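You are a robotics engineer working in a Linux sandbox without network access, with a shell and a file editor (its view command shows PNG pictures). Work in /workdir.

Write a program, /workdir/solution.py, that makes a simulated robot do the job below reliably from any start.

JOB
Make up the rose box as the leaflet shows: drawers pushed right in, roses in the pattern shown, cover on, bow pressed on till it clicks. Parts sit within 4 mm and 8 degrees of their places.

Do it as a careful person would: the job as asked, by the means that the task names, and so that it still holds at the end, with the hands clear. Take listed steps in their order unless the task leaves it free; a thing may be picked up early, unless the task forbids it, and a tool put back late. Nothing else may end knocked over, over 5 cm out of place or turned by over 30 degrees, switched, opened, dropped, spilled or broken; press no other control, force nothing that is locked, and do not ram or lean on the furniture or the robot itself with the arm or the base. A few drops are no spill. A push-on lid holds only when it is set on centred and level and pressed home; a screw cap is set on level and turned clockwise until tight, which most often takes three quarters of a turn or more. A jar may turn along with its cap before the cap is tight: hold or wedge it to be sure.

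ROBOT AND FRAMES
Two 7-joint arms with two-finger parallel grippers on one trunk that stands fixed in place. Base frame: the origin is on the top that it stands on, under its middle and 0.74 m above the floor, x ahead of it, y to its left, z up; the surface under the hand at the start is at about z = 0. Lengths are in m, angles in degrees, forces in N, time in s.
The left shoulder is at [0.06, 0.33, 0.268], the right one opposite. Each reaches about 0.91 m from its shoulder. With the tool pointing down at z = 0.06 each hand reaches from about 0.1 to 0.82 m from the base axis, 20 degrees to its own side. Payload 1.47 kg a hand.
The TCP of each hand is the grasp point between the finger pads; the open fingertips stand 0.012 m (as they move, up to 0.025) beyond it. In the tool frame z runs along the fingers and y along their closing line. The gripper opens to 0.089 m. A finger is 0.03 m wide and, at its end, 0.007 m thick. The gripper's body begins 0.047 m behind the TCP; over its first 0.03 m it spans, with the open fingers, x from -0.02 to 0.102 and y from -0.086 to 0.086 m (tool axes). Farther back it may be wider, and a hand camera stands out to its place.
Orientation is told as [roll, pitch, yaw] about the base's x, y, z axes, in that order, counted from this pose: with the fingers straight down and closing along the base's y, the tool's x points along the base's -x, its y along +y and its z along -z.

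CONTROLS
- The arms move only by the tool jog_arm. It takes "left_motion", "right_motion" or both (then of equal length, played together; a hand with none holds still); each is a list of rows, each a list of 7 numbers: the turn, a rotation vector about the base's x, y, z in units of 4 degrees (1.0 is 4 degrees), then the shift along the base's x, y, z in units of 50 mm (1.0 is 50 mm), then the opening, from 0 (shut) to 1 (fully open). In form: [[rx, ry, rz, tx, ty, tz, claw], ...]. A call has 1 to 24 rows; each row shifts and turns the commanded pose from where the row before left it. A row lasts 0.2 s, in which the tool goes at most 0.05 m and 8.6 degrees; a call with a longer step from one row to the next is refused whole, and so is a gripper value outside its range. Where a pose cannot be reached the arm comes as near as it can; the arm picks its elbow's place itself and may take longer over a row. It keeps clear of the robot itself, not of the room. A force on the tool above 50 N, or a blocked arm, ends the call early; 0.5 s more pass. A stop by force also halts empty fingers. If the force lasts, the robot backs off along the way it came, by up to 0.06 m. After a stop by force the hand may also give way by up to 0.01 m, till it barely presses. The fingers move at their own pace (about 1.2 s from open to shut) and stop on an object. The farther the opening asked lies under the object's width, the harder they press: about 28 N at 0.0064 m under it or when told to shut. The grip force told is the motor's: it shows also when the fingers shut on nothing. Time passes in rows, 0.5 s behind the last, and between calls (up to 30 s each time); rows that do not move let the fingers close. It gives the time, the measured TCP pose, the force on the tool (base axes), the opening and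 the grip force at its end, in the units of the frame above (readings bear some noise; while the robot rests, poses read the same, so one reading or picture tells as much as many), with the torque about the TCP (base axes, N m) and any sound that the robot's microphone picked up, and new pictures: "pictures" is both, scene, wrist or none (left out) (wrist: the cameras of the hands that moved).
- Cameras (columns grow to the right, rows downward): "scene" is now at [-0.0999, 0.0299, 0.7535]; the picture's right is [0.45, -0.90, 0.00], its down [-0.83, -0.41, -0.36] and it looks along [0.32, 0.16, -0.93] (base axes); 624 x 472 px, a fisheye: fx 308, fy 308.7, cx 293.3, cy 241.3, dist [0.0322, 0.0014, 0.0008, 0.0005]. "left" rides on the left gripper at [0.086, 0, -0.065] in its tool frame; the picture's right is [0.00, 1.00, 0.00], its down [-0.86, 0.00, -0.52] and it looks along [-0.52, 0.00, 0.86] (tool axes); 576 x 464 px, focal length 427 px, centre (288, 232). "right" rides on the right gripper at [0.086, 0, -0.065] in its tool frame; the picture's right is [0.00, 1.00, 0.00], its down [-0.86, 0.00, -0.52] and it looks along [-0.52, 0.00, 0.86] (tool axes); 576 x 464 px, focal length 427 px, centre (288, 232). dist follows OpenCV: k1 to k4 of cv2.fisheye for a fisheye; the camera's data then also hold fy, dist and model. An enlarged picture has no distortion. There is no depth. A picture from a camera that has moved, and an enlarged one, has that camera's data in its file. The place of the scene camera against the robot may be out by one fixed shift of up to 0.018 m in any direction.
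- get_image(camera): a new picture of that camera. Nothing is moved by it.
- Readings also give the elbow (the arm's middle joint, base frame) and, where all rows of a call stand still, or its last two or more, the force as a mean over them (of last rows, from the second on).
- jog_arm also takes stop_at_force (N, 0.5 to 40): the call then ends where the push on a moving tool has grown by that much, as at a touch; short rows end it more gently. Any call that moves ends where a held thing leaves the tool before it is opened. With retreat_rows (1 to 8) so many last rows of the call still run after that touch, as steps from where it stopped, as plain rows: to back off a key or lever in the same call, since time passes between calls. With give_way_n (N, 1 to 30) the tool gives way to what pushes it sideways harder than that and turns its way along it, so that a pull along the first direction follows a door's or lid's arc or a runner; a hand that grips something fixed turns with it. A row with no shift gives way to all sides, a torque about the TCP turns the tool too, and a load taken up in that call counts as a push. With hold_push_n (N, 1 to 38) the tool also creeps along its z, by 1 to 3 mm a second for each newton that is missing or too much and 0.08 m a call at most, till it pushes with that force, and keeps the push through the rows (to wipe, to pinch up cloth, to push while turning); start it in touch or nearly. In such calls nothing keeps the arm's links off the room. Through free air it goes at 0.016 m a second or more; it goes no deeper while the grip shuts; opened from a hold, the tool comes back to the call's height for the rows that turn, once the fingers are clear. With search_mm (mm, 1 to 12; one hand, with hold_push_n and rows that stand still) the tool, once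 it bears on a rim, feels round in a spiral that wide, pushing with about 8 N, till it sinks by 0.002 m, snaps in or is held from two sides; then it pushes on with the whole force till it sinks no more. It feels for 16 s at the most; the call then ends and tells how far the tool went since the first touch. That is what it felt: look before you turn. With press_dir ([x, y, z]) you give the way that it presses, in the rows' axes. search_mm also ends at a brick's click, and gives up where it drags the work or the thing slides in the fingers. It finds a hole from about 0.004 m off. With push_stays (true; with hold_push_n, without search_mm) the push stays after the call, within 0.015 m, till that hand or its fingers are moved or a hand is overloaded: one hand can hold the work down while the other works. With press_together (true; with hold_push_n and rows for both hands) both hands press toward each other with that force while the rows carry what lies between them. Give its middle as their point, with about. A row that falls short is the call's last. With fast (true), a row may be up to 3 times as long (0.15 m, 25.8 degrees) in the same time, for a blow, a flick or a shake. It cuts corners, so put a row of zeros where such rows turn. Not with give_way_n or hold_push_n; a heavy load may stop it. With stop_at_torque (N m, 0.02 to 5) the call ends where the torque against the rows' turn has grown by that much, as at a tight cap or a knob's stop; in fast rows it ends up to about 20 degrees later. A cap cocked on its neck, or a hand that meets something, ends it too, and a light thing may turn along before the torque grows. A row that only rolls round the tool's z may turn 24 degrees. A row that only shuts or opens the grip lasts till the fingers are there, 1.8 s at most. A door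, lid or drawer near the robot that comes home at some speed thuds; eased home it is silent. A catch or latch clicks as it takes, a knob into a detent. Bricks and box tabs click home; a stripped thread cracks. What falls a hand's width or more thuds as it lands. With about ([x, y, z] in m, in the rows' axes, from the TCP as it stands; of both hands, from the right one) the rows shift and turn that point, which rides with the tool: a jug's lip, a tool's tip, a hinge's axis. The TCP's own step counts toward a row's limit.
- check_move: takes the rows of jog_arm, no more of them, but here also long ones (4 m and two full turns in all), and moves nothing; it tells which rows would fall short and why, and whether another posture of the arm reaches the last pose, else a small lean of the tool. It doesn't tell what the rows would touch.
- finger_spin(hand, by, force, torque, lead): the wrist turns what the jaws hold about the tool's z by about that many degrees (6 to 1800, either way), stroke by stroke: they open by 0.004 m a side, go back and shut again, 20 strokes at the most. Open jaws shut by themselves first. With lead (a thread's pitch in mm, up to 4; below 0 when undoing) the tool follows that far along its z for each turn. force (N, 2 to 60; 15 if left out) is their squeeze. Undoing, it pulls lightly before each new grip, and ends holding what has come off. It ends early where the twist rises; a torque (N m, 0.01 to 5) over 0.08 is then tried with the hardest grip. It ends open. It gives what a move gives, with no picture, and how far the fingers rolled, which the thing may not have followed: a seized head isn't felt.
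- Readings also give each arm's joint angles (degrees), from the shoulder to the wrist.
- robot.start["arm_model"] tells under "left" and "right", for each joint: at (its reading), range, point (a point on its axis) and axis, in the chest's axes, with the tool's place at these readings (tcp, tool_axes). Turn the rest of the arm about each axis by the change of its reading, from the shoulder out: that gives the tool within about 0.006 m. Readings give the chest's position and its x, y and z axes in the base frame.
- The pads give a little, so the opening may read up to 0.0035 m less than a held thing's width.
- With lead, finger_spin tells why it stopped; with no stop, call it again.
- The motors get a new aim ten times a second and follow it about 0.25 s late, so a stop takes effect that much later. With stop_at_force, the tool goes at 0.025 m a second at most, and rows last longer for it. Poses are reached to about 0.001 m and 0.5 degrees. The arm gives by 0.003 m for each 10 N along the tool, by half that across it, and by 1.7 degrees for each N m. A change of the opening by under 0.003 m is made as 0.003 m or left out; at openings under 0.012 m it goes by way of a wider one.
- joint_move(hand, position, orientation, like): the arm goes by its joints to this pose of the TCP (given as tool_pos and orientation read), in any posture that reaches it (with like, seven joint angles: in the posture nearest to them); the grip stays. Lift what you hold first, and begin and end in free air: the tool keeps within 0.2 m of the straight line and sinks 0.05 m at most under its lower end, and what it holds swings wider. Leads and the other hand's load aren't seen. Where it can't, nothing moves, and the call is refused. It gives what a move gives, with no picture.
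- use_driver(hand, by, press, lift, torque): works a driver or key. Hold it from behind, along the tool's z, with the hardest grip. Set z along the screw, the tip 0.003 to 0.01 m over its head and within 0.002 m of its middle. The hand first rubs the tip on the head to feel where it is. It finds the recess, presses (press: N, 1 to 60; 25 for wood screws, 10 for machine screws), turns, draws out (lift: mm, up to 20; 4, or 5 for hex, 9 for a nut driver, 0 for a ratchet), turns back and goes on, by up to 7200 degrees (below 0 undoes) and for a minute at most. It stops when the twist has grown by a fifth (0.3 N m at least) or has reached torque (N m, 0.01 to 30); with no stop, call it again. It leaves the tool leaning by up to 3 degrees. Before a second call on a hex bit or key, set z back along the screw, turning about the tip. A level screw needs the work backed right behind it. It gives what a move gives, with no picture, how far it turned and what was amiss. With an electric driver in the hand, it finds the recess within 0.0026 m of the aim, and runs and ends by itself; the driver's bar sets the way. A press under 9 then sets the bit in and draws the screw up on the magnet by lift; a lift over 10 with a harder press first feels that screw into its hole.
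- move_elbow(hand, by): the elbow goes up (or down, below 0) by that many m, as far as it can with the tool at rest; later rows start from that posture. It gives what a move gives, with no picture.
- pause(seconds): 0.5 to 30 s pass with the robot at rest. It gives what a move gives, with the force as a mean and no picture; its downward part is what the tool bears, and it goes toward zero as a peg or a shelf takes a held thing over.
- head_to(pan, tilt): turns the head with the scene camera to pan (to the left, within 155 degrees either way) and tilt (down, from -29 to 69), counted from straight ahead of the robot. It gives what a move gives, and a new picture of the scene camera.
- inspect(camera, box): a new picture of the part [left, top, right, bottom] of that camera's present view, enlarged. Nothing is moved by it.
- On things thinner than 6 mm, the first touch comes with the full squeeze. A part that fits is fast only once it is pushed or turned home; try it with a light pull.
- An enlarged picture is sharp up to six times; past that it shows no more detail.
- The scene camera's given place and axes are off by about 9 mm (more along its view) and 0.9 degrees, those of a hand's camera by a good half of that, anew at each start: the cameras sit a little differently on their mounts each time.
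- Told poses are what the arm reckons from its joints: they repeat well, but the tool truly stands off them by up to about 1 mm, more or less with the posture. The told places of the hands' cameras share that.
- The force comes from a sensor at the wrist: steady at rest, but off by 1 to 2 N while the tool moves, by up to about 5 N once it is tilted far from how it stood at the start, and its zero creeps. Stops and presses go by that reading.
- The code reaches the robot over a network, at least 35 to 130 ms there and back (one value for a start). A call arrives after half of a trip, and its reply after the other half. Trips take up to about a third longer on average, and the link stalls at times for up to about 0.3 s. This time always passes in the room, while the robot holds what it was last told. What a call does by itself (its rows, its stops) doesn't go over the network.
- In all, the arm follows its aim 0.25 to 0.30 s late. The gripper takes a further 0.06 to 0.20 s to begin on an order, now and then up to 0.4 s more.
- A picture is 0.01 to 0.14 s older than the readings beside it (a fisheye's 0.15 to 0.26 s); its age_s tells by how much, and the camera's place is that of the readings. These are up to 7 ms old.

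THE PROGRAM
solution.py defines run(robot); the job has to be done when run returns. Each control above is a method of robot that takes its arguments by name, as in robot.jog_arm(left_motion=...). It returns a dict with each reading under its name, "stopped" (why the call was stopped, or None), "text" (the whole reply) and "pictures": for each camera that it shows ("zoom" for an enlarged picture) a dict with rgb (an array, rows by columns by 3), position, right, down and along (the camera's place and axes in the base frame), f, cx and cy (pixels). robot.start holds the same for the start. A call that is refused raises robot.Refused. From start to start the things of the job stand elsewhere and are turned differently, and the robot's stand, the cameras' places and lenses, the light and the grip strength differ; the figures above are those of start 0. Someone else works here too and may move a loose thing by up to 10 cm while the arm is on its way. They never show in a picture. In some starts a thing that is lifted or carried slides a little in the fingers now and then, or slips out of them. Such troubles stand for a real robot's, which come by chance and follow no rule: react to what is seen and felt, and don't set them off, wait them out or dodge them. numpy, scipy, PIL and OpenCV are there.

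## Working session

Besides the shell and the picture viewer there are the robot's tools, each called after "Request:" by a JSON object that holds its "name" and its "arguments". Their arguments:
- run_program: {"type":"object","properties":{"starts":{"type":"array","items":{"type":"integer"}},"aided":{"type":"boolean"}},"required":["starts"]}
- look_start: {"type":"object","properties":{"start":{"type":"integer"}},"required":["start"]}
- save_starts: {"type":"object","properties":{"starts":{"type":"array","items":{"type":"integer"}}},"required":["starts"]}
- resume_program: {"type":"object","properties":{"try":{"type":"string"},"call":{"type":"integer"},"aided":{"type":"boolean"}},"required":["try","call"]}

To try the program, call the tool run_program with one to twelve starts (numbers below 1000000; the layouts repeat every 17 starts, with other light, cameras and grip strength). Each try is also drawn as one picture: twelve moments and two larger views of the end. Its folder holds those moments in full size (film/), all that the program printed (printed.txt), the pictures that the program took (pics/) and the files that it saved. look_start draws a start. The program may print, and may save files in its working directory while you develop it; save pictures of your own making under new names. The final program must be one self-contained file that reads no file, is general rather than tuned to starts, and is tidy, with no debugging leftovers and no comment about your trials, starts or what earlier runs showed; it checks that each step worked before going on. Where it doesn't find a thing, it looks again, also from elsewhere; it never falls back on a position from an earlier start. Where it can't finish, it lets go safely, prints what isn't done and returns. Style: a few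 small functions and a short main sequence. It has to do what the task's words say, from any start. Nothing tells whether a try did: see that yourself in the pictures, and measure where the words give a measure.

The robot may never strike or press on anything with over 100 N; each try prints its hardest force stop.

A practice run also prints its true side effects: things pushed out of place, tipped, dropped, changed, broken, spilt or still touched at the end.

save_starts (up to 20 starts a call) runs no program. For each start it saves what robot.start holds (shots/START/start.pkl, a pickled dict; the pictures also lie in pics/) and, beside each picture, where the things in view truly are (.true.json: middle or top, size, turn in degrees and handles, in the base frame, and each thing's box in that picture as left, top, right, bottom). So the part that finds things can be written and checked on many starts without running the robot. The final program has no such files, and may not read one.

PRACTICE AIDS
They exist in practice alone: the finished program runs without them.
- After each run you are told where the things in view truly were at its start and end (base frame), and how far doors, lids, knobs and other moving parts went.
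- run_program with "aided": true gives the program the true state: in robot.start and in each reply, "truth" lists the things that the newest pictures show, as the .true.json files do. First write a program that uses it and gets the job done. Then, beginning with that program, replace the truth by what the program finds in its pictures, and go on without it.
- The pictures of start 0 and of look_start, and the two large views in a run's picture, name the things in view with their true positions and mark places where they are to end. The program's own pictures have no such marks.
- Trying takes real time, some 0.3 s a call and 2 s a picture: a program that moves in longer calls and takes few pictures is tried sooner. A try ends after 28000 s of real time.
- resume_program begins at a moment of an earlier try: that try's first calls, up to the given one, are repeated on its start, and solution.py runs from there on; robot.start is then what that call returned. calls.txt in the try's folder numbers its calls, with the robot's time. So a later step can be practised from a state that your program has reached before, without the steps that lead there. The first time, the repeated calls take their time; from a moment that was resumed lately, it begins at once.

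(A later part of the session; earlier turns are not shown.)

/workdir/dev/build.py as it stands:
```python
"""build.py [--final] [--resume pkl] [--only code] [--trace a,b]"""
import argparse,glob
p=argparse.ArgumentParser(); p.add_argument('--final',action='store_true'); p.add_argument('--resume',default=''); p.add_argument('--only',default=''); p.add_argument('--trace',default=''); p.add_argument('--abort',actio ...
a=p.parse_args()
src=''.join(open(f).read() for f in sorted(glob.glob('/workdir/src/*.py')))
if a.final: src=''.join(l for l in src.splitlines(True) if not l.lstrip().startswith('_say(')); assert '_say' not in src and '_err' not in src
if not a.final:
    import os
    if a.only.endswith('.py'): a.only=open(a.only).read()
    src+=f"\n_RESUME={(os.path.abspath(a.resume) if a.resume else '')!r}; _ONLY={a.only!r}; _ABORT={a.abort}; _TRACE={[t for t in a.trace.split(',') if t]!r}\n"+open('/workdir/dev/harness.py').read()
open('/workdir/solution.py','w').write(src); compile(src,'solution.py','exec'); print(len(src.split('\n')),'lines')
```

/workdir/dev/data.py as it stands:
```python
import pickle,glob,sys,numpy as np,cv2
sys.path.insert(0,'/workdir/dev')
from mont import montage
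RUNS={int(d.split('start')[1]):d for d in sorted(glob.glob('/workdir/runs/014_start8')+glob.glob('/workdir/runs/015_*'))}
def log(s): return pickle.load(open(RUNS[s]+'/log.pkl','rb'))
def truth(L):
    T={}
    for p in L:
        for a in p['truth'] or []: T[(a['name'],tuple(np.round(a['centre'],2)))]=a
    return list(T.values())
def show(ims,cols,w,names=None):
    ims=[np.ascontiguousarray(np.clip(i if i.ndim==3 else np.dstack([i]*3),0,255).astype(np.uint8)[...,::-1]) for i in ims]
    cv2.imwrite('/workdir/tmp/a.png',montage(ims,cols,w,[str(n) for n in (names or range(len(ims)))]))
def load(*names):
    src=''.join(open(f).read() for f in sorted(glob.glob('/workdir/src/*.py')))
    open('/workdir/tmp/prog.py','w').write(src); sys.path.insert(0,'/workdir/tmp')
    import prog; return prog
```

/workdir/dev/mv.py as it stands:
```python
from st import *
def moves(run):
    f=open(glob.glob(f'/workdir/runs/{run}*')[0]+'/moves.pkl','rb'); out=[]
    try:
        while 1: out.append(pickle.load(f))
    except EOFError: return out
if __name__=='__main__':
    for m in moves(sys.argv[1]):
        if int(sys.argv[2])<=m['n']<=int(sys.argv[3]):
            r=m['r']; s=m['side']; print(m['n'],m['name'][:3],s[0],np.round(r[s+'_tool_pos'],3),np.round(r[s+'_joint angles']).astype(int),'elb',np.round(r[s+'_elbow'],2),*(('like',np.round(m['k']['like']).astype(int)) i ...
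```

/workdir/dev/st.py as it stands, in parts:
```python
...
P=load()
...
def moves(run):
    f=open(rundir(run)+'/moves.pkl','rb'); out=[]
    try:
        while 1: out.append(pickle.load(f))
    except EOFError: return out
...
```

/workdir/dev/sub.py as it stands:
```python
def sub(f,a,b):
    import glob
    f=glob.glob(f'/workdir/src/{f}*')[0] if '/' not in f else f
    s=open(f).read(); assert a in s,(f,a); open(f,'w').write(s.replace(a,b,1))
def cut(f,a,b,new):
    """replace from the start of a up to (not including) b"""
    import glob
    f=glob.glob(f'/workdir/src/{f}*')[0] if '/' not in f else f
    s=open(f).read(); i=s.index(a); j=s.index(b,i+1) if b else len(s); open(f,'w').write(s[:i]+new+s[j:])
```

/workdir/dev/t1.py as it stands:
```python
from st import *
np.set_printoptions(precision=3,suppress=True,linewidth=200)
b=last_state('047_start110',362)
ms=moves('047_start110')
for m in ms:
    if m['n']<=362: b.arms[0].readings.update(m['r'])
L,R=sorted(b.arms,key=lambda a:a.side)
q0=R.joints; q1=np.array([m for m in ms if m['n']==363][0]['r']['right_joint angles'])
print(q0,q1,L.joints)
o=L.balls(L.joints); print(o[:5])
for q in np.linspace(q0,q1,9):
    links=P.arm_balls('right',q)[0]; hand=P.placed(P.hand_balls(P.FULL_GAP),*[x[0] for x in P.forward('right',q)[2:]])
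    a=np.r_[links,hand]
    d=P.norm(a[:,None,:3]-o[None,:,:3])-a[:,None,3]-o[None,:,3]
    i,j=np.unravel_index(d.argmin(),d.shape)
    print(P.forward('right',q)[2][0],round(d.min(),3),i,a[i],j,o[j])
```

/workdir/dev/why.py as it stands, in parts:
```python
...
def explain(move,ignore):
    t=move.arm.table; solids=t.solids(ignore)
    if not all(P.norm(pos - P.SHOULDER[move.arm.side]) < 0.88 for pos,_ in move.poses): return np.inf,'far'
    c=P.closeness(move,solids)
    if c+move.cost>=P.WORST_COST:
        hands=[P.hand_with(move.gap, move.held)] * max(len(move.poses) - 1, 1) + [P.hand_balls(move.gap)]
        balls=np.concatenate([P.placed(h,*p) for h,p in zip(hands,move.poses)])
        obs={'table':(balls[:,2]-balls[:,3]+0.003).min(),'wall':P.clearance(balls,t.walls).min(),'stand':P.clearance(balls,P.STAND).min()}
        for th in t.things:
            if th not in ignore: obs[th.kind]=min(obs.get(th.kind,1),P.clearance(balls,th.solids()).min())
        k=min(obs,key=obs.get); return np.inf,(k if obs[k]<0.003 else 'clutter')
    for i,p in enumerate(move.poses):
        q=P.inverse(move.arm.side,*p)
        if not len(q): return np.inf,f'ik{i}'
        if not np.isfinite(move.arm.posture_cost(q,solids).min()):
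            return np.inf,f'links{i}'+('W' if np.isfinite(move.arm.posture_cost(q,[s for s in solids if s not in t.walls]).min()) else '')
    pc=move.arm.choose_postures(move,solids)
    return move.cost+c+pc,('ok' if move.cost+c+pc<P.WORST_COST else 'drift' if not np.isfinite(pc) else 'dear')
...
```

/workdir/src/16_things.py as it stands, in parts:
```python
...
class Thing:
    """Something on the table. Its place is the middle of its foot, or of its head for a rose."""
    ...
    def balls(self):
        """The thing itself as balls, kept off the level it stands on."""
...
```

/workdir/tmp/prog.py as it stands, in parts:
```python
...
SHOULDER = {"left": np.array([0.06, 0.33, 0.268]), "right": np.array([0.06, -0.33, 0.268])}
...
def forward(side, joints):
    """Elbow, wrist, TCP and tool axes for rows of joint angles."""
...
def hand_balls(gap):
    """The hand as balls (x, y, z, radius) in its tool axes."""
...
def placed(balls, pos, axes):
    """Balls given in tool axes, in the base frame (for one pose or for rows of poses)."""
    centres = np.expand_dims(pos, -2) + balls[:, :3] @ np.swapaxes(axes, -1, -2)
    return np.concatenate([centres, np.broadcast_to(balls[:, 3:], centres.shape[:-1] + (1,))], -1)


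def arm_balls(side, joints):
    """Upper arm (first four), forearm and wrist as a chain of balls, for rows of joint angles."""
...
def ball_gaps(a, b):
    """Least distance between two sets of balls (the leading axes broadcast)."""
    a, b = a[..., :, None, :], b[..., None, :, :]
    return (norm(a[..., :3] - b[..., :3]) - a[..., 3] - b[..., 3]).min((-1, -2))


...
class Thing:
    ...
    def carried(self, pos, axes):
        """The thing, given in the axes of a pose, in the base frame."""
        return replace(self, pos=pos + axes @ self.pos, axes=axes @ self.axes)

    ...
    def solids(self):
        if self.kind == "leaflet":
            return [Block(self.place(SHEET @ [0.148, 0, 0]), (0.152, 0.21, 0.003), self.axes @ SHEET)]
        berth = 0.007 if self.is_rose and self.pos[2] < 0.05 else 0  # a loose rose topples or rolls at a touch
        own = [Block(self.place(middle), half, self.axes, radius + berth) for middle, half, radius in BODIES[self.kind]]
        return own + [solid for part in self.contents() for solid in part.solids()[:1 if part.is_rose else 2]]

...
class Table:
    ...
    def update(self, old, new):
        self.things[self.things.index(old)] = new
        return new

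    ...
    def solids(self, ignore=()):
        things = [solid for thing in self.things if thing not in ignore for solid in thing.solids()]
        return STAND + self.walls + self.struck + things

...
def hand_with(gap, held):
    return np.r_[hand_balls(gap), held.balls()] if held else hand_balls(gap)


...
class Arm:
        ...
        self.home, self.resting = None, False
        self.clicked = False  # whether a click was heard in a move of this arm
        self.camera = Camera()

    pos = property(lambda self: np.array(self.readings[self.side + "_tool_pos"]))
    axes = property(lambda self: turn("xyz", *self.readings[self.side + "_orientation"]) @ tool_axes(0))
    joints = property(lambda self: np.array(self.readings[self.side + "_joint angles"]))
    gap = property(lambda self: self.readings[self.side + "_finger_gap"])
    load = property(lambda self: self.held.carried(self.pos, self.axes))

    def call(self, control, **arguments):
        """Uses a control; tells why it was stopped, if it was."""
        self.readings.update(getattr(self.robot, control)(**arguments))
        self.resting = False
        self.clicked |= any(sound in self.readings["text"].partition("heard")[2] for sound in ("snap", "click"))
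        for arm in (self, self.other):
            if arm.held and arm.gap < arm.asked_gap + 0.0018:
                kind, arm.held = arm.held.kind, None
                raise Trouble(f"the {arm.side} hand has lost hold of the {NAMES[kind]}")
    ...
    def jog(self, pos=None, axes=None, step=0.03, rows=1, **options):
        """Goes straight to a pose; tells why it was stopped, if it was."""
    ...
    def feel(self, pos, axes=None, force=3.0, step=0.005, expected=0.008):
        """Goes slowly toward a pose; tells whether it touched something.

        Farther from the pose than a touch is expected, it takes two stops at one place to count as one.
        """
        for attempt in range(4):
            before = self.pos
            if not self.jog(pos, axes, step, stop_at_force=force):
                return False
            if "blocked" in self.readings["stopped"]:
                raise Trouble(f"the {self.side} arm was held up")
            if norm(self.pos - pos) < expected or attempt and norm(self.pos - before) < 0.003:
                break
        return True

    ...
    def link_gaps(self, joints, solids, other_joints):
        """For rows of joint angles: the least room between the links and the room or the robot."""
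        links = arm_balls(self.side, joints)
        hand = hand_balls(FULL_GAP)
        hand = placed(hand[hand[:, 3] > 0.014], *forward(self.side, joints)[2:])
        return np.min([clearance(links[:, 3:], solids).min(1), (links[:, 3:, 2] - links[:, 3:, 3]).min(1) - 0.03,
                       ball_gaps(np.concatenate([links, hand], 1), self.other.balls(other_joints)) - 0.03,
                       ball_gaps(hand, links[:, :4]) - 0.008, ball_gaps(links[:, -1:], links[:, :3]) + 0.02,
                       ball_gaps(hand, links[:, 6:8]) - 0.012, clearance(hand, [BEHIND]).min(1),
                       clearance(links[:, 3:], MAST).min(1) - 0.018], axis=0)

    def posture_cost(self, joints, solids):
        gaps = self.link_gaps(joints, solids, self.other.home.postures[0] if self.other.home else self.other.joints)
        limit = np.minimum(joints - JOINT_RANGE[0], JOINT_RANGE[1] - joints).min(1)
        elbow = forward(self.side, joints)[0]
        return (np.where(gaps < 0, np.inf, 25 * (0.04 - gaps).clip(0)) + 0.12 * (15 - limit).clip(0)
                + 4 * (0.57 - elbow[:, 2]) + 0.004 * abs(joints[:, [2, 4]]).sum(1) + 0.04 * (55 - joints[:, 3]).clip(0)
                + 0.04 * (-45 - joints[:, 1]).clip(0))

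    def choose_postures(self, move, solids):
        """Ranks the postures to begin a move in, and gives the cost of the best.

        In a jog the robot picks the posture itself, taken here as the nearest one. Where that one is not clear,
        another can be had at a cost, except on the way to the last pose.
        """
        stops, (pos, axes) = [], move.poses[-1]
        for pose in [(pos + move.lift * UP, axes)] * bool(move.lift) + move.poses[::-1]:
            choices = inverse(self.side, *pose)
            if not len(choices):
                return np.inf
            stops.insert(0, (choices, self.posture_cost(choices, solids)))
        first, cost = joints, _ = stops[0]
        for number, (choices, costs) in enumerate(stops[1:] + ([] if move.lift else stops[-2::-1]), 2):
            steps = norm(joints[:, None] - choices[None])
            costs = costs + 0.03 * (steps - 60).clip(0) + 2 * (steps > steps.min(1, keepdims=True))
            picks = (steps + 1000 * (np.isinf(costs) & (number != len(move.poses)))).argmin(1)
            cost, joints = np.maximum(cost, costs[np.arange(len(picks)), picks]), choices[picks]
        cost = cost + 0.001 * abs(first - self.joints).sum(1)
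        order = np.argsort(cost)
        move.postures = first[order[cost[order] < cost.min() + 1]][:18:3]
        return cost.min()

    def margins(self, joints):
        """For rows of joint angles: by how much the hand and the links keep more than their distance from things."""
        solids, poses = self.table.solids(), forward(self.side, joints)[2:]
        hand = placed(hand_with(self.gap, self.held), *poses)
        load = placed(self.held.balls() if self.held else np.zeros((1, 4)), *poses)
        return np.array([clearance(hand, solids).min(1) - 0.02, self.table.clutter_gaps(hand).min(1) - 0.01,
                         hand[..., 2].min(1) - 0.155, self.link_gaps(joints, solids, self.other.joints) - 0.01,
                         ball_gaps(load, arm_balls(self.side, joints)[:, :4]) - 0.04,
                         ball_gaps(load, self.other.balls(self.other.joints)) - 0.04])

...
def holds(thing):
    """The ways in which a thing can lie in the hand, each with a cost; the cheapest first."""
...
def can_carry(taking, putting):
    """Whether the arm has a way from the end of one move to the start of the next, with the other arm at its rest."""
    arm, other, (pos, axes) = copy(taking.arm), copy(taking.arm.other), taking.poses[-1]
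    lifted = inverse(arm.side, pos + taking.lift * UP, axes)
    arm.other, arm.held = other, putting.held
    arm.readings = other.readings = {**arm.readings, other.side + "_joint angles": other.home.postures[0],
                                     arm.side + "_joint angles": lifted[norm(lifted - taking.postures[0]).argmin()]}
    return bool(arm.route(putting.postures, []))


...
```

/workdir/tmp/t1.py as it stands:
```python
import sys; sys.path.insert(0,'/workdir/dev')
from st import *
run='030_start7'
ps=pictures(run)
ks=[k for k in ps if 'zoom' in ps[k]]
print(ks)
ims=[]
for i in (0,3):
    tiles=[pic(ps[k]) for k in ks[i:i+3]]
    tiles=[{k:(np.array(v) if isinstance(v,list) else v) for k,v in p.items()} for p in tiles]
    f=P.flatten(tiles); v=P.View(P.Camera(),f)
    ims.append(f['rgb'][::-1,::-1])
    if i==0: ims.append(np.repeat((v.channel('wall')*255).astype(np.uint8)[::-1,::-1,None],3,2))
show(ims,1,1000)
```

```bash
cd /workdir/dev && cat >> t1.py <<'E'
for c,held in P.holds(P.Thing('drawer',np.zeros(3)))[:2]:
    print(held.pos, [round(float(P.ball_gaps(P.placed(held.balls(),*[x[0] for x in P.forward('right',q)[2:]]),o)),3) for q in np.linspace(q0,q1,5)], len(held.balls()))
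print(len(P.Thing('cover',np.zeros(3)).balls()))
E
python3 t1.py | tail -3; cat k9.py; sed -n 1,80p ../src/16_things.py
```

```text
[0.033 0.    0.033] [0.267, 0.209, 0.147, 0.085, 0.042] 16
[-0.033  0.     0.033] [0.298, 0.218, 0.147, 0.071, 0.001] 16
127
"""dry run of make_room + fetch decisions"""
from k1 import *
import time,faulthandler,os
faulthandler.dump_traceback_later(int(os.environ.get("T",250)),exit=True)
def rest(b):
    for a in b.arms:
        a.choose_home(); j=a.home.postures[0]; pos,ax=[p[0] for p in P.forward(a.side,j)[2:]]
        a.readings.update({a.side+'_joint angles':j,a.side+'_tool_pos':pos,a.side+'_orientation':P.Rotation.from_matrix(ax@P.tool_axes(0)).as_euler('xyz',degrees=True)})
def f(t): return f'{t.kind}({t.pos[0]:.2f},{t.pos[1]:.2f} t{t.tilt:.0f} y{t.yaw:.0f})'
P._err=f; P._fmt=lambda l:[f(t) for t in l]
def say(*a):
    if a[0]=='plan' and a[4]<3.5: return
    print('  ',*a)
P._say=say
def take(plan):
    plan.arm.table.things.remove(plan.thing); plan.arm.held=plan.held; return True
def put_down(arm,goal):
    if not P.best_move(P.put_moves(arm,arm.held,goal)): return False
    arm.held=None; arm.table.things.append(goal if goal.tilt<95 else P.replace(goal,axes=goal.axes@P.turn('Y',-15))); return True
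def drag_box(table,arms,goal): table.box_place=table.box.pos if table.box_place is None else table.box_place; print('   drag',(goal-table.box.pos).round(3)); table.update(table.box,table.box.moved(goal-table.box.pos))
def fit(arm,seats):
    for s in P.seats_for(arm.held,seats):
        if P.best_move(P.seat_moves(arm,arm.held,s)): arm.table.box.filled.add(s); arm.held=None; return True
    return False
real_begin=P.begin
def begin(moves,ignore=()):
    m=P.best_move(moves,ignore); t=ignore[0]; print('   nudge by',m.arm.side,round(m.cost,1)); d=m.poses[2][0]-m.poses[1][0]
    m.arm.table.update(t,t.moved(d-0.012*P.unit(d)))
P.take,P.put_down,P.drag_box,P.fit,P.begin=take,put_down,drag_box,fit,begin
P.look_at_box=lambda *a:None; P.survey=lambda b:None
def dry(b):
    for k in range(5):
        try: P.assemble(b); print('   DONE'); return
        except P.Trouble as t: print('   TROUBLE',t)
if __name__=='__main__':
    for run,b,v in scenes():
        if any(a in run for a in sys.argv[1:]):
            t0=time.time(); print(run); P.locate_leaflet(b.table,v); b.table.find_walls(v,0.04); b.table.known[:]=b.table.clutter[:]=False; b.table.map_clutter([v]); rest(b); dry(b); print('  ',round(time.time()-t0),'s')


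# ---------------------------------------------------------------- things

def disc(x, y, *rings):
    """Points on level circles, each given as (radius, z)."""
    circle = turn("Z", np.arange(0, 360, 15))[:, :, 0]
    return np.concatenate([radius * circle + [x, y, z] for radius, z in rings])


def slab(x, y, half, *heights):
    return np.array([[x + sx * half[0], y + sy * half[1], z] for sx in (-1, 1) for sy in (-1, 1) for z in heights])


def frame(channel, half, width, z):
    """The four sides of a level rim."""
    return [(channel, slab(*sign * way * (half - width), np.where(way, width, half), z))
            for way in np.eye(2) for sign in (-1, 1)]


def rose_shape(colour):
    return [("green", disc(0, 0, (0.002, -HEAD_TO_TIP), (0.0033, -0.044), (0.0033, -0.019))),
            ("green", disc(0, 0, (0.005, -0.02), (0.012, -0.016), (0.0152, -0.011))),
            (colour, disc(0, 0, (0.0155, -0.011), (0.0198, -0.001), (0.0195, 0.008), (0.012, HEAD_TO_TOP)))]


COLOURS = ("red", "white", "purple")
NAMES = {"drawer": "drawer", "cover": "cover", "bow": "bow", **{colour: colour + " rose" for colour in COLOURS}}
SHEET = turn("Y", 30.5) @ np.array([[0, 0, 1], [0, 1, 0], [1, 0, 0]])  # from (up the leaflet, to its left, 0)

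# What each kind looks like: convex parts in its own axes, each with the channel that shows it.
SHAPES = {
    "box": [("foam", slab(0, 0, FOAM_HALF, RIM_Z, FOAM_Z))],
    "veiled box": [("dim", np.r_[slab(0, 0, FOAM_HALF, FOAM_Z), slab(0, 0, (0.09, 0.065), 0.1)])],
    "drawer": [("pink", disc(0, -0.0222, (0.018, 0.025))), ("lilac", disc(0, 0.0222, (0.018, 0.025))),
               *frame("cream", DRAWER_HALF, 0.0012, DRAWER_Z)],
    "cover": frame("copper", BOX_HALF - 0.0011, 0.0016, COVER_Z),
    "peg": [("peg", disc(0, 0, (0.0062, PEG_Z - 0.003), (0.0062, PEG_Z - 0.001)))],
    "bow": [("yellow", disc(0, 0, (BOW_RADIUS, 0.001), (BOW_RADIUS - 0.002, 0.01)))],
    "rack": [("brown", slab(0, 0, RACK_HALF, 0, RACK_Z))],
    "leaflet": [("ink", part @ SHEET.T) for part in (
        slab(0.0425, -0.101, (0.0315, 0.041), 0), disc(0.048, 0.098, (0.036, 0)), disc(0.126, 0.147, (0.03, 0)),
        disc(0.125, 0.048, (0.028, 0)), slab(0.116, -0.052, (0.026, 0.049), 0))],
    **{colour: rose_shape(colour) for colour in COLOURS},
}

# What room each kind takes: blocks in its own axes, each as (middle, half sizes, radius).
BODIES = {
    "box": [((0, 0, 0), (*BOX_HALF, FOAM_Z), 0)],
    "drawer": [((0, 0, 0), (*DRAWER_HALF, DRAWER_Z), 0), ((0, -0.056, 0.015), (0, 0, 0), 0.007)],
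    "cover": [((0, 0, 0), (*BOX_HALF, COVER_Z), 0), ((0, 0, 0.06), (0, 0, 0.007), 0.007)],
    "bow": [((0, 0, 0), (0.022, 0.022, 0), 0.013), ((0, 0, 0), (0, 0, 0.018), 0.012)],
    "rack": [((0, 0, 0), (*RACK_HALF, RACK_Z), 0)],
    "lane": [((0, 0, 0), (0.04, 0.064, DRAWER_Z), 0)],
    **dict.fromkeys(COLOURS, [((0, 0, 0), (0, 0, 0), HEAD_RADIUS), ((0, 0, -0.03), (0, 0, 0.012), 0.0035)]),
}

# How well a match must score in a close picture to count as the thing.
LEAST_SCORE = {"rack": 0.32, "cover": 0.2, "drawer": 0.32, "bow": 0.45, "red": 0.5, "purple": 0.5, "white": 0.42}


@dataclass(eq=False)
class Thing:
    """Something on the table. Its place is the middle of its foot, or of its head for a rose."""
    kind: str
    pos: np.ndarray
    axes: np.ndarray = field(default_factory=lambda: np.eye(3))
    score: float = 0.0
    filled: set = field(default_factory=set)  # of the box: the seats that have their parts
    ajar: dict = field(default_factory=dict)  # of the box: by how much drawers still stand out of their seats

    yaw = property(lambda self: heading(self.axes[:, 0]))
    tilt = property(lambda self: np.degrees(np.arccos(self.axes[2, 2].clip(-1, 1))))
    is_rose = property(lambda self: self.kind in COLOURS)

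    def place(self, points):
        return self.pos + np.asarray(points) @ self.axes.T

    def local(self, points):
        return (points - self.pos) @ self.axes
```

```bash
cd /workdir/dev && grep -n "REFUSED" ../runs/047_start110/log.txt | cut -c1-260 | head; python3 mv.py 047_start110 221 233 | cut -c1-170;  python3 mv.py 047_start110 303 310 | cut -c1-170
```

```text
31:[225 416s] REFUSED joint_move right [0.22 0.25 0.29] [ 53.  28.  30.  73. -14.  83. -16.] it found no way there; nothing moved
32:[226 416s] REFUSED joint_move right [0.22 0.25 0.29] [ 41.  33.  50.  72. -25.  85. -10.] it found no way there; nothing moved
33:[228 421s] REFUSED joint_move right [0.22 0.25 0.29] [ 34.  41.  67.  71. -37.  90.  -4.] it found no way there; nothing moved
34:[229 421s] REFUSED joint_move right [0.22 0.25 0.29] [ 30.  51.  83.  70. -51.  97.   2.] it found no way there; nothing moved
39:[246 449s] REFUSED joint_move right [0.22 0.25 0.29] [ 53.  28.  30.  73. -14.  83. -16.] it found no way there; nothing moved
40:[247 449s] REFUSED joint_move right [0.22 0.25 0.29] [ 41.  33.  50.  72. -25.  85. -10.] it found no way there; nothing moved
41:[249 451s] REFUSED joint_move right [0.22 0.25 0.29] [ 33.  41.  67.  71. -37.  90.  -4.] it found no way there; nothing moved
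42:[251 453s] REFUSED joint_move right [0.22 0.25 0.29] [ 30.  51.  83.  70. -51.  97.   2.] it found no way there; nothing moved
56:[305 545s] REFUSED joint_move right [0.2  0.24 0.29] [ 46.  26.  41.  78. -17.  82. -12.] it found no way there; nothing moved
57:[307 548s] REFUSED joint_move right [0.2  0.24 0.29] [ 31.  38.  69.  77. -35.  88.  -2.] it found no way there; nothing moved
221 jog r [0.474 0.129 0.033] [ 50  42  -2  90   2  48 150] elb [ 0.21 -0.15  0.45] [-0.1 -0.1  0.6] 0.0551 
222 jog r [0.474 0.129 0.083] [ 50  37  -2  89   2  54 150] elb [ 0.2  -0.16  0.47] [ 0.5 -0.5 -0.2] 0.0551 
223 jog r [0.473 0.129 0.122] [ 50  34  -2  87   1  58 150] elb [ 0.2  -0.17  0.48] [ 0.4 -0.4  0. ] 0.0551 
224 joi r [0.472 0.13  0.222] [ 50  30  -3  77   1  73 150] elb [ 0.18 -0.19  0.5 ] like [ 51  30  -4  77   2  73 150] 
227 joi r [0.337 0.216 0.42 ] [33 29 39 56 -2 89 22] elb [ 0.19 -0.2   0.5 ] like [32 29 40 57 -3 89 22] 
230 joi r [0.446 0.086 0.124] [ 37  25  12 102  -6  54   6] elb [ 0.19 -0.22  0.51] like [ 37  25  11 102  -6  54   6] 
231 jog r [0.446 0.087 0.033] [ 38  34  10 104  -9  42   8] elb [ 0.22 -0.2   0.48] [ 0.4 -0.5  1.3] 0.0551 STOP
232 jog r [0.446 0.086 0.033] [ 38  34  10 104  -9  42   8] elb [ 0.22 -0.2   0.48] [ 0.4 -0.4  0.7] 0.0707 
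233 jog r [0.447 0.086 0.122] [ 36  25  12 102  -6  54   6] elb [ 0.19 -0.22  0.51] [ 0.7 -0.5  0.6] 0.0707 
303 jog r [0.468 0.155 0.083] [50 40  0 83  0 56  5] elb [ 0.21 -0.15  0.46] [ 0.9 -1.1 -0.3] 0.0551 
304 jog r [0.468 0.155 0.123] [50 38  0 81  0 61  5] elb [ 0.2  -0.16  0.47] [ 0.9 -1.  -0.2] 0.0551 
306 joi r [0.234 0.286 0.55 ] [ 41  18  43  60 -10  70  -7] elb [ 0.13 -0.22  0.54] like [ 41  18  44  60 -11  70  -7] 
310 joi r [0.446 0.088 0.124] [ 28  26  22 101 -11  54  10] elb [ 0.2  -0.23  0.51] like [ 28  27  22 101 -12  54  10] 
```

```bash
cd /workdir/dev && cat > t2.py <<'E'
from st import *
import re
np.set_printoptions(precision=3,suppress=True,linewidth=200)
def gap(side,q,oq):
    o='left' if side=='right' else 'right'
    def balls(s,q,big):
        h=P.hand_balls(P.FULL_GAP); h=h[h[:,3]>0.014] if big else h
        return np.r_[P.arm_balls(s,q)[0],P.placed(h,*[x[0] for x in P.forward(s,q)[2:]])]
    return float(P.ball_gaps(balls(side,q,1),np.r_[balls(o,oq,0),[[*P.SHOULDER[o],0.075]]]))
acc=[];ref=[]
for d in sorted(glob.glob('/workdir/runs/04[0-7]_*')):
    run=d.split('/')[-1]
    if not glob.glob(d+'/moves.pkl'): continue
    ms=moves(run); log=open(d+'/log.txt').read()
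    refs={int(m.group(1)):(m.group(2),np.array(m.group(3).split(),float)) for m in re.finditer(r'\[(\d+) \d+s\] REFUSED joint_move (\w+) \[[^\]]*\] \[([^\]]*)\]',log)}
    r={}; last=0
    for m in ms:
        for n in [n for n in refs if last<n<m['n']]:
            s,q=refs[n]; o='left' if s=='right' else 'right'
            if o+'_joint angles' in r: ref.append((round(gap(s,q,np.array(r[o+'_joint angles'])),3),run,n))
        r.update(m['r']); last=m['n']
        s=m['side']; o='left' if s=='right' else 'right'
        if m['name']=='joint_move' and o+'_joint angles' in r: acc.append((round(gap(s,np.array(r[s+'_joint angles']),np.array(r[o+'_joint angles'])),3),run,m['n']))
print(len(acc),sorted(acc)[:25]); print(len(ref),sorted(ref)[:25])
E
python3 t2.py
```

```text
4250 [(0.019, '040_start39', 14), (0.024, '040_start25', 66), (0.03, '040_start25', 308), (0.035, '047_start78', 47), (0.035, '047_start78', 178), (0.036, '047_start110', 284), (0.037, '041_start61', 49), (0.037, '041_start61', 191), (0.04, '041_start51', 413), (0.04, '041_start52', 50), (0.04, '041_start57', 636), (0.042, '041_start52', 190), (0.042, '041_start57', 681), (0.042, '047_start110', 363), (0.043, '040_start25', 131), (0.044, '041_start61', 46), (0.044, '047_start110', 185), (0.045, '040_start25', 122), (0.045, '041_start54', 128), (0.045, '047_start78', 44), (0.046, '047_start68', 406), (0.047, '041_start52', 58), (0.049, '042_start57', 705), (0.049, '047_start110', 195), (0.051, '040_start25', 542)]
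37 [(0.011, '041_start93', 64), (0.013, '041_start93', 60), (0.013, '041_start93', 61), (0.013, '041_start93', 62), (0.014, '047_start110', 307), (0.014, '047_start110', 342), (0.015, '047_start110', 228), (0.015, '047_start110', 308), (0.015, '047_start110', 344), (0.016, '047_start110', 305), (0.016, '047_start110', 309), (0.016, '047_start110', 340), (0.016, '047_start110', 345), (0.018, '047_start110', 225), (0.018, '047_start110', 229), (0.018, '047_start110', 246), (0.018, '047_start110', 251), (0.019, '047_start110', 226), (0.019, '047_start110', 247), (0.022, '047_start110', 249), (0.028, '041_start61', 455), (0.029, '041_start61', 456), (0.03, '041_start61', 454), (0.031, '041_start61', 453), (0.032, '041_start61', 449)]
```

```bash
cd /workdir/dev && cat > e1.py <<'E'
from sub import *
sub('20','''        Farther from the pose than a touch is expected, it takes two stops at one place to count as one.
        """
        for attempt in range(4):
            before = self.pos
            if not self.jog(pos, axes, step, stop_at_force=force):''','''        Farther from the pose than a touch is expected, it takes two stops at one place to count as one,
        since the sensor's noise and a swaying load stop it, too.
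        """
        for attempt, extra in enumerate((0, 0, 1, 2, 3, 3, 3)):
            before = self.pos
            if not self.jog(pos, axes, step, stop_at_force=force + extra):''')
sub('20','''    load = property(lambda self: self.held.carried(self.pos, self.axes))
''','''    load = property(lambda self: self.held.carried(self.pos, self.axes))
    rest_joints = property(lambda self: self.home.postures[0] if self.home and not self.resting else self.joints)
''')
sub('20','''self.other.balls(other_joints)) - 0.03,''','''self.other.balls(other_joints)) - 0.038,''')
sub('20','''    def posture_cost(self, joints, solids):
        gaps = self.link_gaps(joints, solids, self.other.home.postures[0] if self.other.home else self.other.joints)
''','''    def load_gaps(self, joints, held, other_joints):
        """For rows of joint angles: the least room between a held thing and this upper arm or the other arm."""
        if not held:
            return np.ones(len(joints))
        load = placed(held.balls(), *forward(self.side, joints)[2:])
        return np.minimum(ball_gaps(load, arm_balls(self.side, joints)[:, :4]),
                          ball_gaps(load, self.other.balls(other_joints)))

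    def posture_cost(self, joints, solids, held):
        gaps = np.minimum(self.link_gaps(joints, solids, self.other.rest_joints),
                          self.load_gaps(joints, held, self.other.rest_joints) - 0.008)
''')
sub('20','''self.posture_cost(choices, solids)))''','''self.posture_cost(choices, solids, move.held)))''')
sub('20','''        solids, poses = self.table.solids(), forward(self.side, joints)[2:]
        hand = placed(hand_with(self.gap, self.held), *poses)
        load = placed(self.held.balls() if self.held else np.zeros((1, 4)), *poses)
''','''        solids, hand = self.table.solids(), placed(hand_with(self.gap, self.held), *forward(self.side, joints)[2:])
''')
sub('20','''                         ball_gaps(load, arm_balls(self.side, joints)[:, :4]) - 0.04,
                         ball_gaps(load, self.other.balls(self.other.joints)) - 0.04])''','''                         self.load_gaps(joints, self.held, self.other.joints) - 0.04])''')
sub('40','''other.side + "_joint angles": other.home.postures[0],''','''other.side + "_joint angles": other.rest_joints,''')
E
python3 e1.py; sed -i 's/posture_cost(q,solids)/posture_cost(q,solids,move.held)/; s/if s not in t.walls\])/if s not in t.walls],move.held)/' why.py; cat k1.py | head -30; cat ../src/30_survey.py
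```

```text
"""caches all scene views (first survey of each run) with the bench as surveyed"""
from st import *
import os
def arr(p): return {k:(np.array(v) if isinstance(v,list) else v) for k,v in p.items()}
def scenes():
    for d in sorted(glob.glob('/workdir/runs/0*')):
        run=os.path.basename(d)
        if not glob.glob(d+'/state_*surveyed.pkl') or not os.path.exists(d+'/moves.pkl'): continue
        try: ps=pictures(run)
        except Exception as e: continue
        ks=[k for k in ps if 'zoom' in ps[k]][:3]
        if len(ks)<3: continue
        try: b=state(min(glob.glob(d+'/state_*surveyed.pkl'),key=lambda f:int(f.split('state_')[1].split('_')[0])))
        except Exception as e: continue
        for m in moves(run):
            if m['n']<=ks[0]: b.arms[0].readings.update(m['r'])
        for a in b.arms: a.held=None
        cam=P.Camera(); cam.mount=b.camera.mount
        v=P.View(cam,P.flatten([arr(pic(ps[k])) for k in ks])); P.hide_robot(v,b.arms)
        yield run,b,v
if __name__=='__main__':
    out=[]
    for run,b,v in scenes():
        t=P.Table(); t.things=b.table.all('box','leaflet'); t.find_walls(v,0.04)
        out.append((int(run.split('start')[1])%17,run,[round(float(abs(w.centre).max()-2),2) for w in t.walls]))
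    for L in range(17): print(L,*[f'{r[:3]}:{w}' for l,r,w in out if l==L])


# ---------------------------------------------------------------- looking over the table

class Bench:
    """The robot with its two arms and its scene camera, and what it knows of the table."""

    def __init__(self, robot):
        self.robot, self.table, self.camera = robot, Table(), Camera()
        readings = dict(robot.start)
        self.arms = [Arm(side, robot, readings, self.table) for side in ("right", "left")]
        self.arms[0].other, self.arms[1].other = self.arms[::-1]
        self.calibrated = False

    free_arms = property(lambda self: [arm for arm in self.arms if not arm.held])
    filled = property(lambda self: self.table.box.filled if self.table.box else set())

    def rest(self):
        for arm in sorted(self.arms, key=lambda arm: arm.pos[2]):
            arm.choose_home()
            arm.rest()

    def scene(self):
        """The table from above, joined from three enlarged pictures of the scene camera."""
        picture = self.robot.head_to(pan=10, tilt=58)["pictures"]["scene"]
        view, tiles = View(Camera(), picture), []
        for y in (-0.28, 0.14, 0.58):
            ray = unit([0.36, y, 0] - view.eye) @ view.axes
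            middle = view.centre + view.focal * np.arccos(ray[2]) * unit(ray[:2])
            box = np.r_[(middle - 145).clip(0), np.minimum(middle + 145, np.subtract(picture["rgb"].shape[1::-1], 1))]
            tiles.append(self.robot.inspect(camera="scene", box=box.astype(int).tolist())["pictures"]["zoom"])
        view = View(self.camera, flatten(tiles))
        hide_robot(view, self.arms)
        return view


def side_looks(arms, box, side):
    """Moves that show the box's top and its front (side 1) or its back (side -1)."""
    yaws = box.yaw + 90 * side + np.array([0, 15, -15, 30, -30])
    return look_moves(arms, box.place([0, -0.03 * side, 0.05]), 0.27, (52, 45), yaws)


def learn_box(bench):
    """Calibrates both hands' cameras on the holes of the box, and finds on which side its slots are."""
    table, evidence = bench.table, 0.0
    for arm in bench.arms:
        sightings = []
        for side in (0, 1, -1, 2):
            box = table.box
            if side in (1, -1):
                view = look(side_looks([arm], box, side))
            elif len(sightings) < 3:
                yaws = heading(arm.axes[:, 0]) + np.arange(-120, 121, 30) if side else range(0, 360, 30)
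                view = look(look_moves([arm], box.place([0, 0, FOAM_Z]), 0.25, (59, 50) if side else (88, 72), yaws))
            else:
                break
            box = view and refine([view], box, 0.12)
            holes = find_holes(view, box) if box else {}
            if len(holes) >= 6:
                sightings.append((view, list(holes), view.pixels(np.array(list(holes.values())))))
                box = table.update(table.box, calibrate(arm.camera, sightings, box))
            if box and box.score > 0.25:
                evidence += slot_evidence(view, box) - slot_evidence(view, box.turned(180))
    if evidence == 0:
        raise Trouble("the box and its slots are not to be seen")
    table.update(table.box, table.box.turned(0 if evidence > 0 else 180))
    bench.calibrated = True


def locate_leaflet(table, scene):
    leaflet = refine([scene], find(scene, Thing("leaflet", MIDDLE), 0.6, [0])[0], 0.04)
    table.things = [thing for thing in table.things if thing.kind != "leaflet"] + [refine([scene], leaflet)]


def locate_box(bench, scene):
    """Finds the box, and moves the scene camera's view to where the hands' cameras see it."""
    table = bench.table
    box = replace(table.box or Thing("box", MIDDLE), pos=MIDDLE)
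    table.things = [refine([scene], find(scene, box, 0.6, range(-90, 90, 3))[0])]
    rough = table.box
    locate_leaflet(table, scene)
    if not bench.calibrated:
        table.find_walls(scene, 0.075)
        table.map_clutter([scene], keep=False)
        bench.rest()
        learn_box(bench)
    else:
        look_at_box(table, bench.arms, 0.28)
    scene.camera.mount[3:6] += (table.box.pos - rough.pos) @ scene.told_axes
    locate_leaflet(table, scene)


def track_box(table, view):
    """Follows the box in a hand's picture; gives it, with the holes that show empty."""
    box = view and refine([view], table.box, 0.12)
    if not box or box.score < 0.15:
        raise Trouble("the box is not where it was")
    holes = find_holes(view, box)
    return table.update(table.box, fit_to_holes(box, holes) if holes else box), holes


def rose_near(view, goal):
    """How the rose at one of the box's seats stands or lies in a picture."""
    return search([view], rose_poses(goal.kind, goal.pos, FOAM_Z), 0.02, 0.0015)[0]


def look_at_box(table, arms, distance=0.25):
    """Follows the box from above, and strikes off the roses that are not in their holes after all."""
    view = look(look_moves(arms, table.box.place([0, 0, FOAM_Z]), distance))
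    box, holes = track_box(table, view)
    for seat in box.filled.intersection(range(len(HOLES))) if COVER not in box.filled else ():
        rose = rose_near(view, box.seat(seat))
        if seat in holes or rose.tilt > 1 and rose.score > 0.5:
            _say('STRUCK OFF', seat, seat in holes, round(rose.score, 2), loud=True)
            box.filled.remove(seat)
    return box


def sweep(bench, views, most):
    """Adds hands' pictures of those parts of the table that none of the views shows."""
    table = bench.table
    grid = table.grid + 0.03 * UP
    unseen = (clearance(np.insert(grid, 3, 0.015, -1), table.solids()) > 0) & (abs(grid[..., 0] - 0.28) < 0.3)
    unseen &= np.min([norm(grid[..., :2] - shoulder[:2]) for shoulder in SHOULDER.values()], axis=0) < 0.7
    unseen &= norm(grid - table.box.pos) < 0.62
    for view in views:
        unseen &= view.sample("seen", grid) < 0.5
    for _ in range(most):
        patches = ndimage.binary_opening(unseen, np.ones((7, 7)))
        if not patches.any():
            return
        spot = grid[patches][ndimage.gaussian_filter(patches * 1.0, 14)[patches].argmax()]
        view = look(move for distance in (0.38, 0.3) for move in look_moves(bench.arms, spot, distance, (80, 65)))
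        unseen &= norm(grid - spot) > 0.06
        if view:
            views.append(view)
            unseen &= ndimage.minimum_filter(view.sample("seen", grid), 5) < 0.5


def guesses_in(view, kind, table):
    """Where things of a kind may be in a view of the table."""
    middle = at_height(view.onto(view.eye + view.axes[:, 2], 0), 0) if view.picture["along"][2] > -1 else MIDDLE
    reach = 0.62 if middle is MIDDLE else 0.3
    if kind in COLOURS:
        on_top = search([view], rose_poses(kind, table.box.pos, FOAM_Z), 0.11, 0.003, 4)
        on_table = search([view], rose_poses(kind, middle, 0, 30), reach, 0.003, 7)
        return [rose for rose in on_top if rose.score > 0.5] + on_table
    if kind == "cover":
        pegs = search([view], [Thing("peg", middle)], reach, 0.002, 3)
        return [find(view, Thing(kind, at_height(peg.pos, 0)), 0.012, range(-90, 90, 2))[0] for peg in pegs]
    yaws = {"drawer": range(-180, 180, 10), "rack": range(-90, 90, 4), "bow": [0]}[kind]
    on_top = find(view, table.box.seat(BOW), 0.08, yaws) if kind == "bow" and COVER in table.box.filled else []
    return on_top + find(view, Thing(kind, middle), reach, yaws, 3)


def sight(table, views, thing):
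    """A thing as some close views show it, or None if it isn't there."""
    if thing.is_rose:
        seen = refine_rose(views, thing, table.floor)
    elif thing.kind == "cover":
        peg = refine(views, Thing("peg", thing.pos))  # unless a lamp's glare hides it
        seen = refine(views, thing) if peg.score < 0.6 else refine(views, replace(thing, pos=peg.pos), 0.003)
    else:
        seen = refine(views, thing)
    return seen if seen.score > LEAST_SCORE[thing.kind] else None


def examine(bench, views, guess):
    """Checks a guess in hands' pictures from close by, taken now if need be; gives it back if none can be had."""
    middle = guess.pos if guess.is_rose else guess.pos + 0.03 * UP
    radius, distance = {"cover": (0.07, 0.3), "rack": (0.07, 0.32)}.get(guess.kind, (0.035, 0.25))
    close = [view for view in views if norm(view.eye - middle) < distance + 0.09 and view.shows(middle, radius)
             and unit(view.eye - middle)[2] > 0.78]
    for needed in range(1, 3 if guess.is_rose and bench.table.floor(middle) != RACK_Z else 2):
        if len(close) < needed:
            yaws = heading(close[0].eye - middle) + np.arange(-90, 91, 30) if close else range(0, 360, 30)
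            view = look(look_moves(bench.arms, middle, distance, (62, 72) if close else (88, 72, 59, 45), yaws))
            close += [view] * bool(view)
            views += [view] * bool(view)
        if not close:
            return guess
        close.sort(key=lambda view: norm(view.eye - middle))
        sure = needed > 1 and guess.score > 0.7  # something may stand in the way of the second picture
        guess = sight(bench.table, close[:needed], guess) or (guess if sure else None)
        if not guess:
            return None
    return guess


def gather(bench, views, kind, count, earlier, last_try):
    """Puts up to so many things of a kind on the table's list, trying the likeliest places first.

    A new guess that can't be looked at from close by counts only at the last try, when there is no better one.
    """
    def add(thing):
        if thing and thing.score >= LEAST_SCORE[thing.kind] and len(table.all(kind)) < count and is_new(table, thing):
            table.things.append(thing)

    table, tried, unchecked = bench.table, [], []
    guesses = [guess for view in views for guess in guesses_in(view, kind, table)]
    earlier = [replace(thing, score=LEAST_SCORE[kind]) for thing in earlier if thing.kind == kind]
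    for guess in sorted(guesses + earlier, key=lambda guess: -guess.score):
        if len(table.all(kind)) >= count or len(tried) >= count + 3 or guess.score < 0.7 * LEAST_SCORE[kind]:
            break
        if is_new(table, guess) and all(norm(guess.pos - place) > 0.03 for place in tried):
            thing = examine(bench, views, guess)
            if thing is guess and guess not in earlier:
                unchecked.append(guess)
            else:
                tried.append(guess.pos)
                add(thing)
    for guess in unchecked * last_try:
        add(guess)


def is_new(table, thing):
    """Whether a thing could be at its place, given what is already known to be on the table."""
    kinds = COLOURS if thing.is_rose else [thing.kind]
    known = [other for other in table.things + table.box.contents() if other.kind in kinds]
    if any(norm((other.pos - thing.pos)[:2]) < 0.03 for other in known):
        return False
    leaflet = table.all("leaflet")[0].local(thing.pos)
    behind = leaflet[0] > 0.025 and abs(leaflet[1]) < 0.2
    stray = thing.kind == "rack" and norm(thing.pos - table.box.pos) > 0.55
    return not (behind or stray) and clearance(np.r_[thing.pos, 0], STAND + table.walls) > 0 and thing.pos[0] > -0.05


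def wanted(bench):
    """How many things of each kind should be loose on the table."""
    counts = Counter(["rack"] + [SEATS[number][0] for number in bench.table.box.open_seats(range(len(SEATS)))])
    counts.subtract(arm.held.kind for arm in bench.arms if arm.held)
    return {kind: counts[kind] for kind in ("rack", "cover", "drawer", "bow", "purple", "red", "white")}


def survey(bench):
    """Finds everything anew: first from above, then with the hands' cameras."""
    table, earlier, first = bench.table, bench.table.things, not bench.table.known.any()
    bench.rest()
    scene = bench.scene()
    locate_box(bench, scene)
    views, more = [scene], []
    sweep(bench, views, 4 * first)
    for thorough in (False, True):
        for kind, count in wanted(bench).items():
            if thorough and len(table.all(kind)) < count and not more:
                more = views[1:]
                sweep(bench, more, 10)
                views = [scene] + more
            if len(table.all(kind)) < count:
                table.map_clutter([scene], keep=False)
                gather(bench, views, kind, count, earlier, thorough)
    align(scene, [thing for thing in table.things if thing.kind != "leaflet"])
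    locate_leaflet(table, scene)
    if first:
        table.find_walls(scene, 0.04)
    table.map_clutter(views)
```

```bash
cd /workdir && python3 dev/build.py --abort && cd dev && (T=500 timeout 550 python3 -u k9.py 047_start110 047_start75 047_start74 047_start82 2>&1 | cut -c1-150 | grep -v "plan " | head -60)
```

```text
2387 lines
047_start110
   room 5.3 [0. 0. 0.] ['cover(0.24,0.10 t0 y-6)'] left 1
   set aside cover(0.24,0.10 t0 y-6) right [0.61 0.03 0.  ] 2.2 180
   nudge drawer(0.50,0.08 t0 y179) [0.   0.04 0.  ] 6
   nudge by left 0.9
   TROUBLE a drawer had to be worked free
   room 2.2 [0. 0. 0.] [] left 1
   DONE
   90 s
047_start74
   room 5.7 [0.075 0.    0.   ] ['drawer(0.43,-0.14 t0 y-169)', 'bow(0.42,0.01 t0 y0)'] right 6
   set aside drawer(0.43,-0.14 t0 y-169) right [ 0.49 -0.11  0.  ] 1.8 180
   set aside bow(0.42,0.01 t0 y0) left [0.49 0.01 0.  ] 1.4 180
   drag [0.075 0.    0.   ]
   restore [-0.075  0.     0.   ] [-0.075  0.     0.   ]
   drag [-0.075  0.     0.   ]
   set aside red(0.53,0.24 t168 y180) right [ 0.49 -0.19  0.02] 11.5 40
   DONE
   99 s
047_start75
   room 4.3 [0. 0. 0.] ['cover(0.23,0.11 t0 y-9)'] left 1
   set aside cover(0.23,0.11 t0 y-9) right [0.11 0.15 0.  ] 2.6 180
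   DONE
   32 s
047_start82
   room 4.1 [0.075 0.03  0.   ] ['drawer(0.41,-0.13 t0 y11)'] right 5
   set aside drawer(0.41,-0.13 t0 y11) right [ 0.47 -0.13  0.  ] 1.5 180
   drag [0.075 0.03  0.   ]
   restore [-0.075 -0.03   0.   ] [-0.075 -0.03   0.   ]
   drag [-0.075 -0.03   0.   ]
   DONE
   13 s
```

```bash
cd /workdir && ls runs | tail -3 && python3 dev/build.py --abort && grep -c "load_gaps" solution.py
```

```text
047_start82
047_start84
047_start91
2387 lines
3
```

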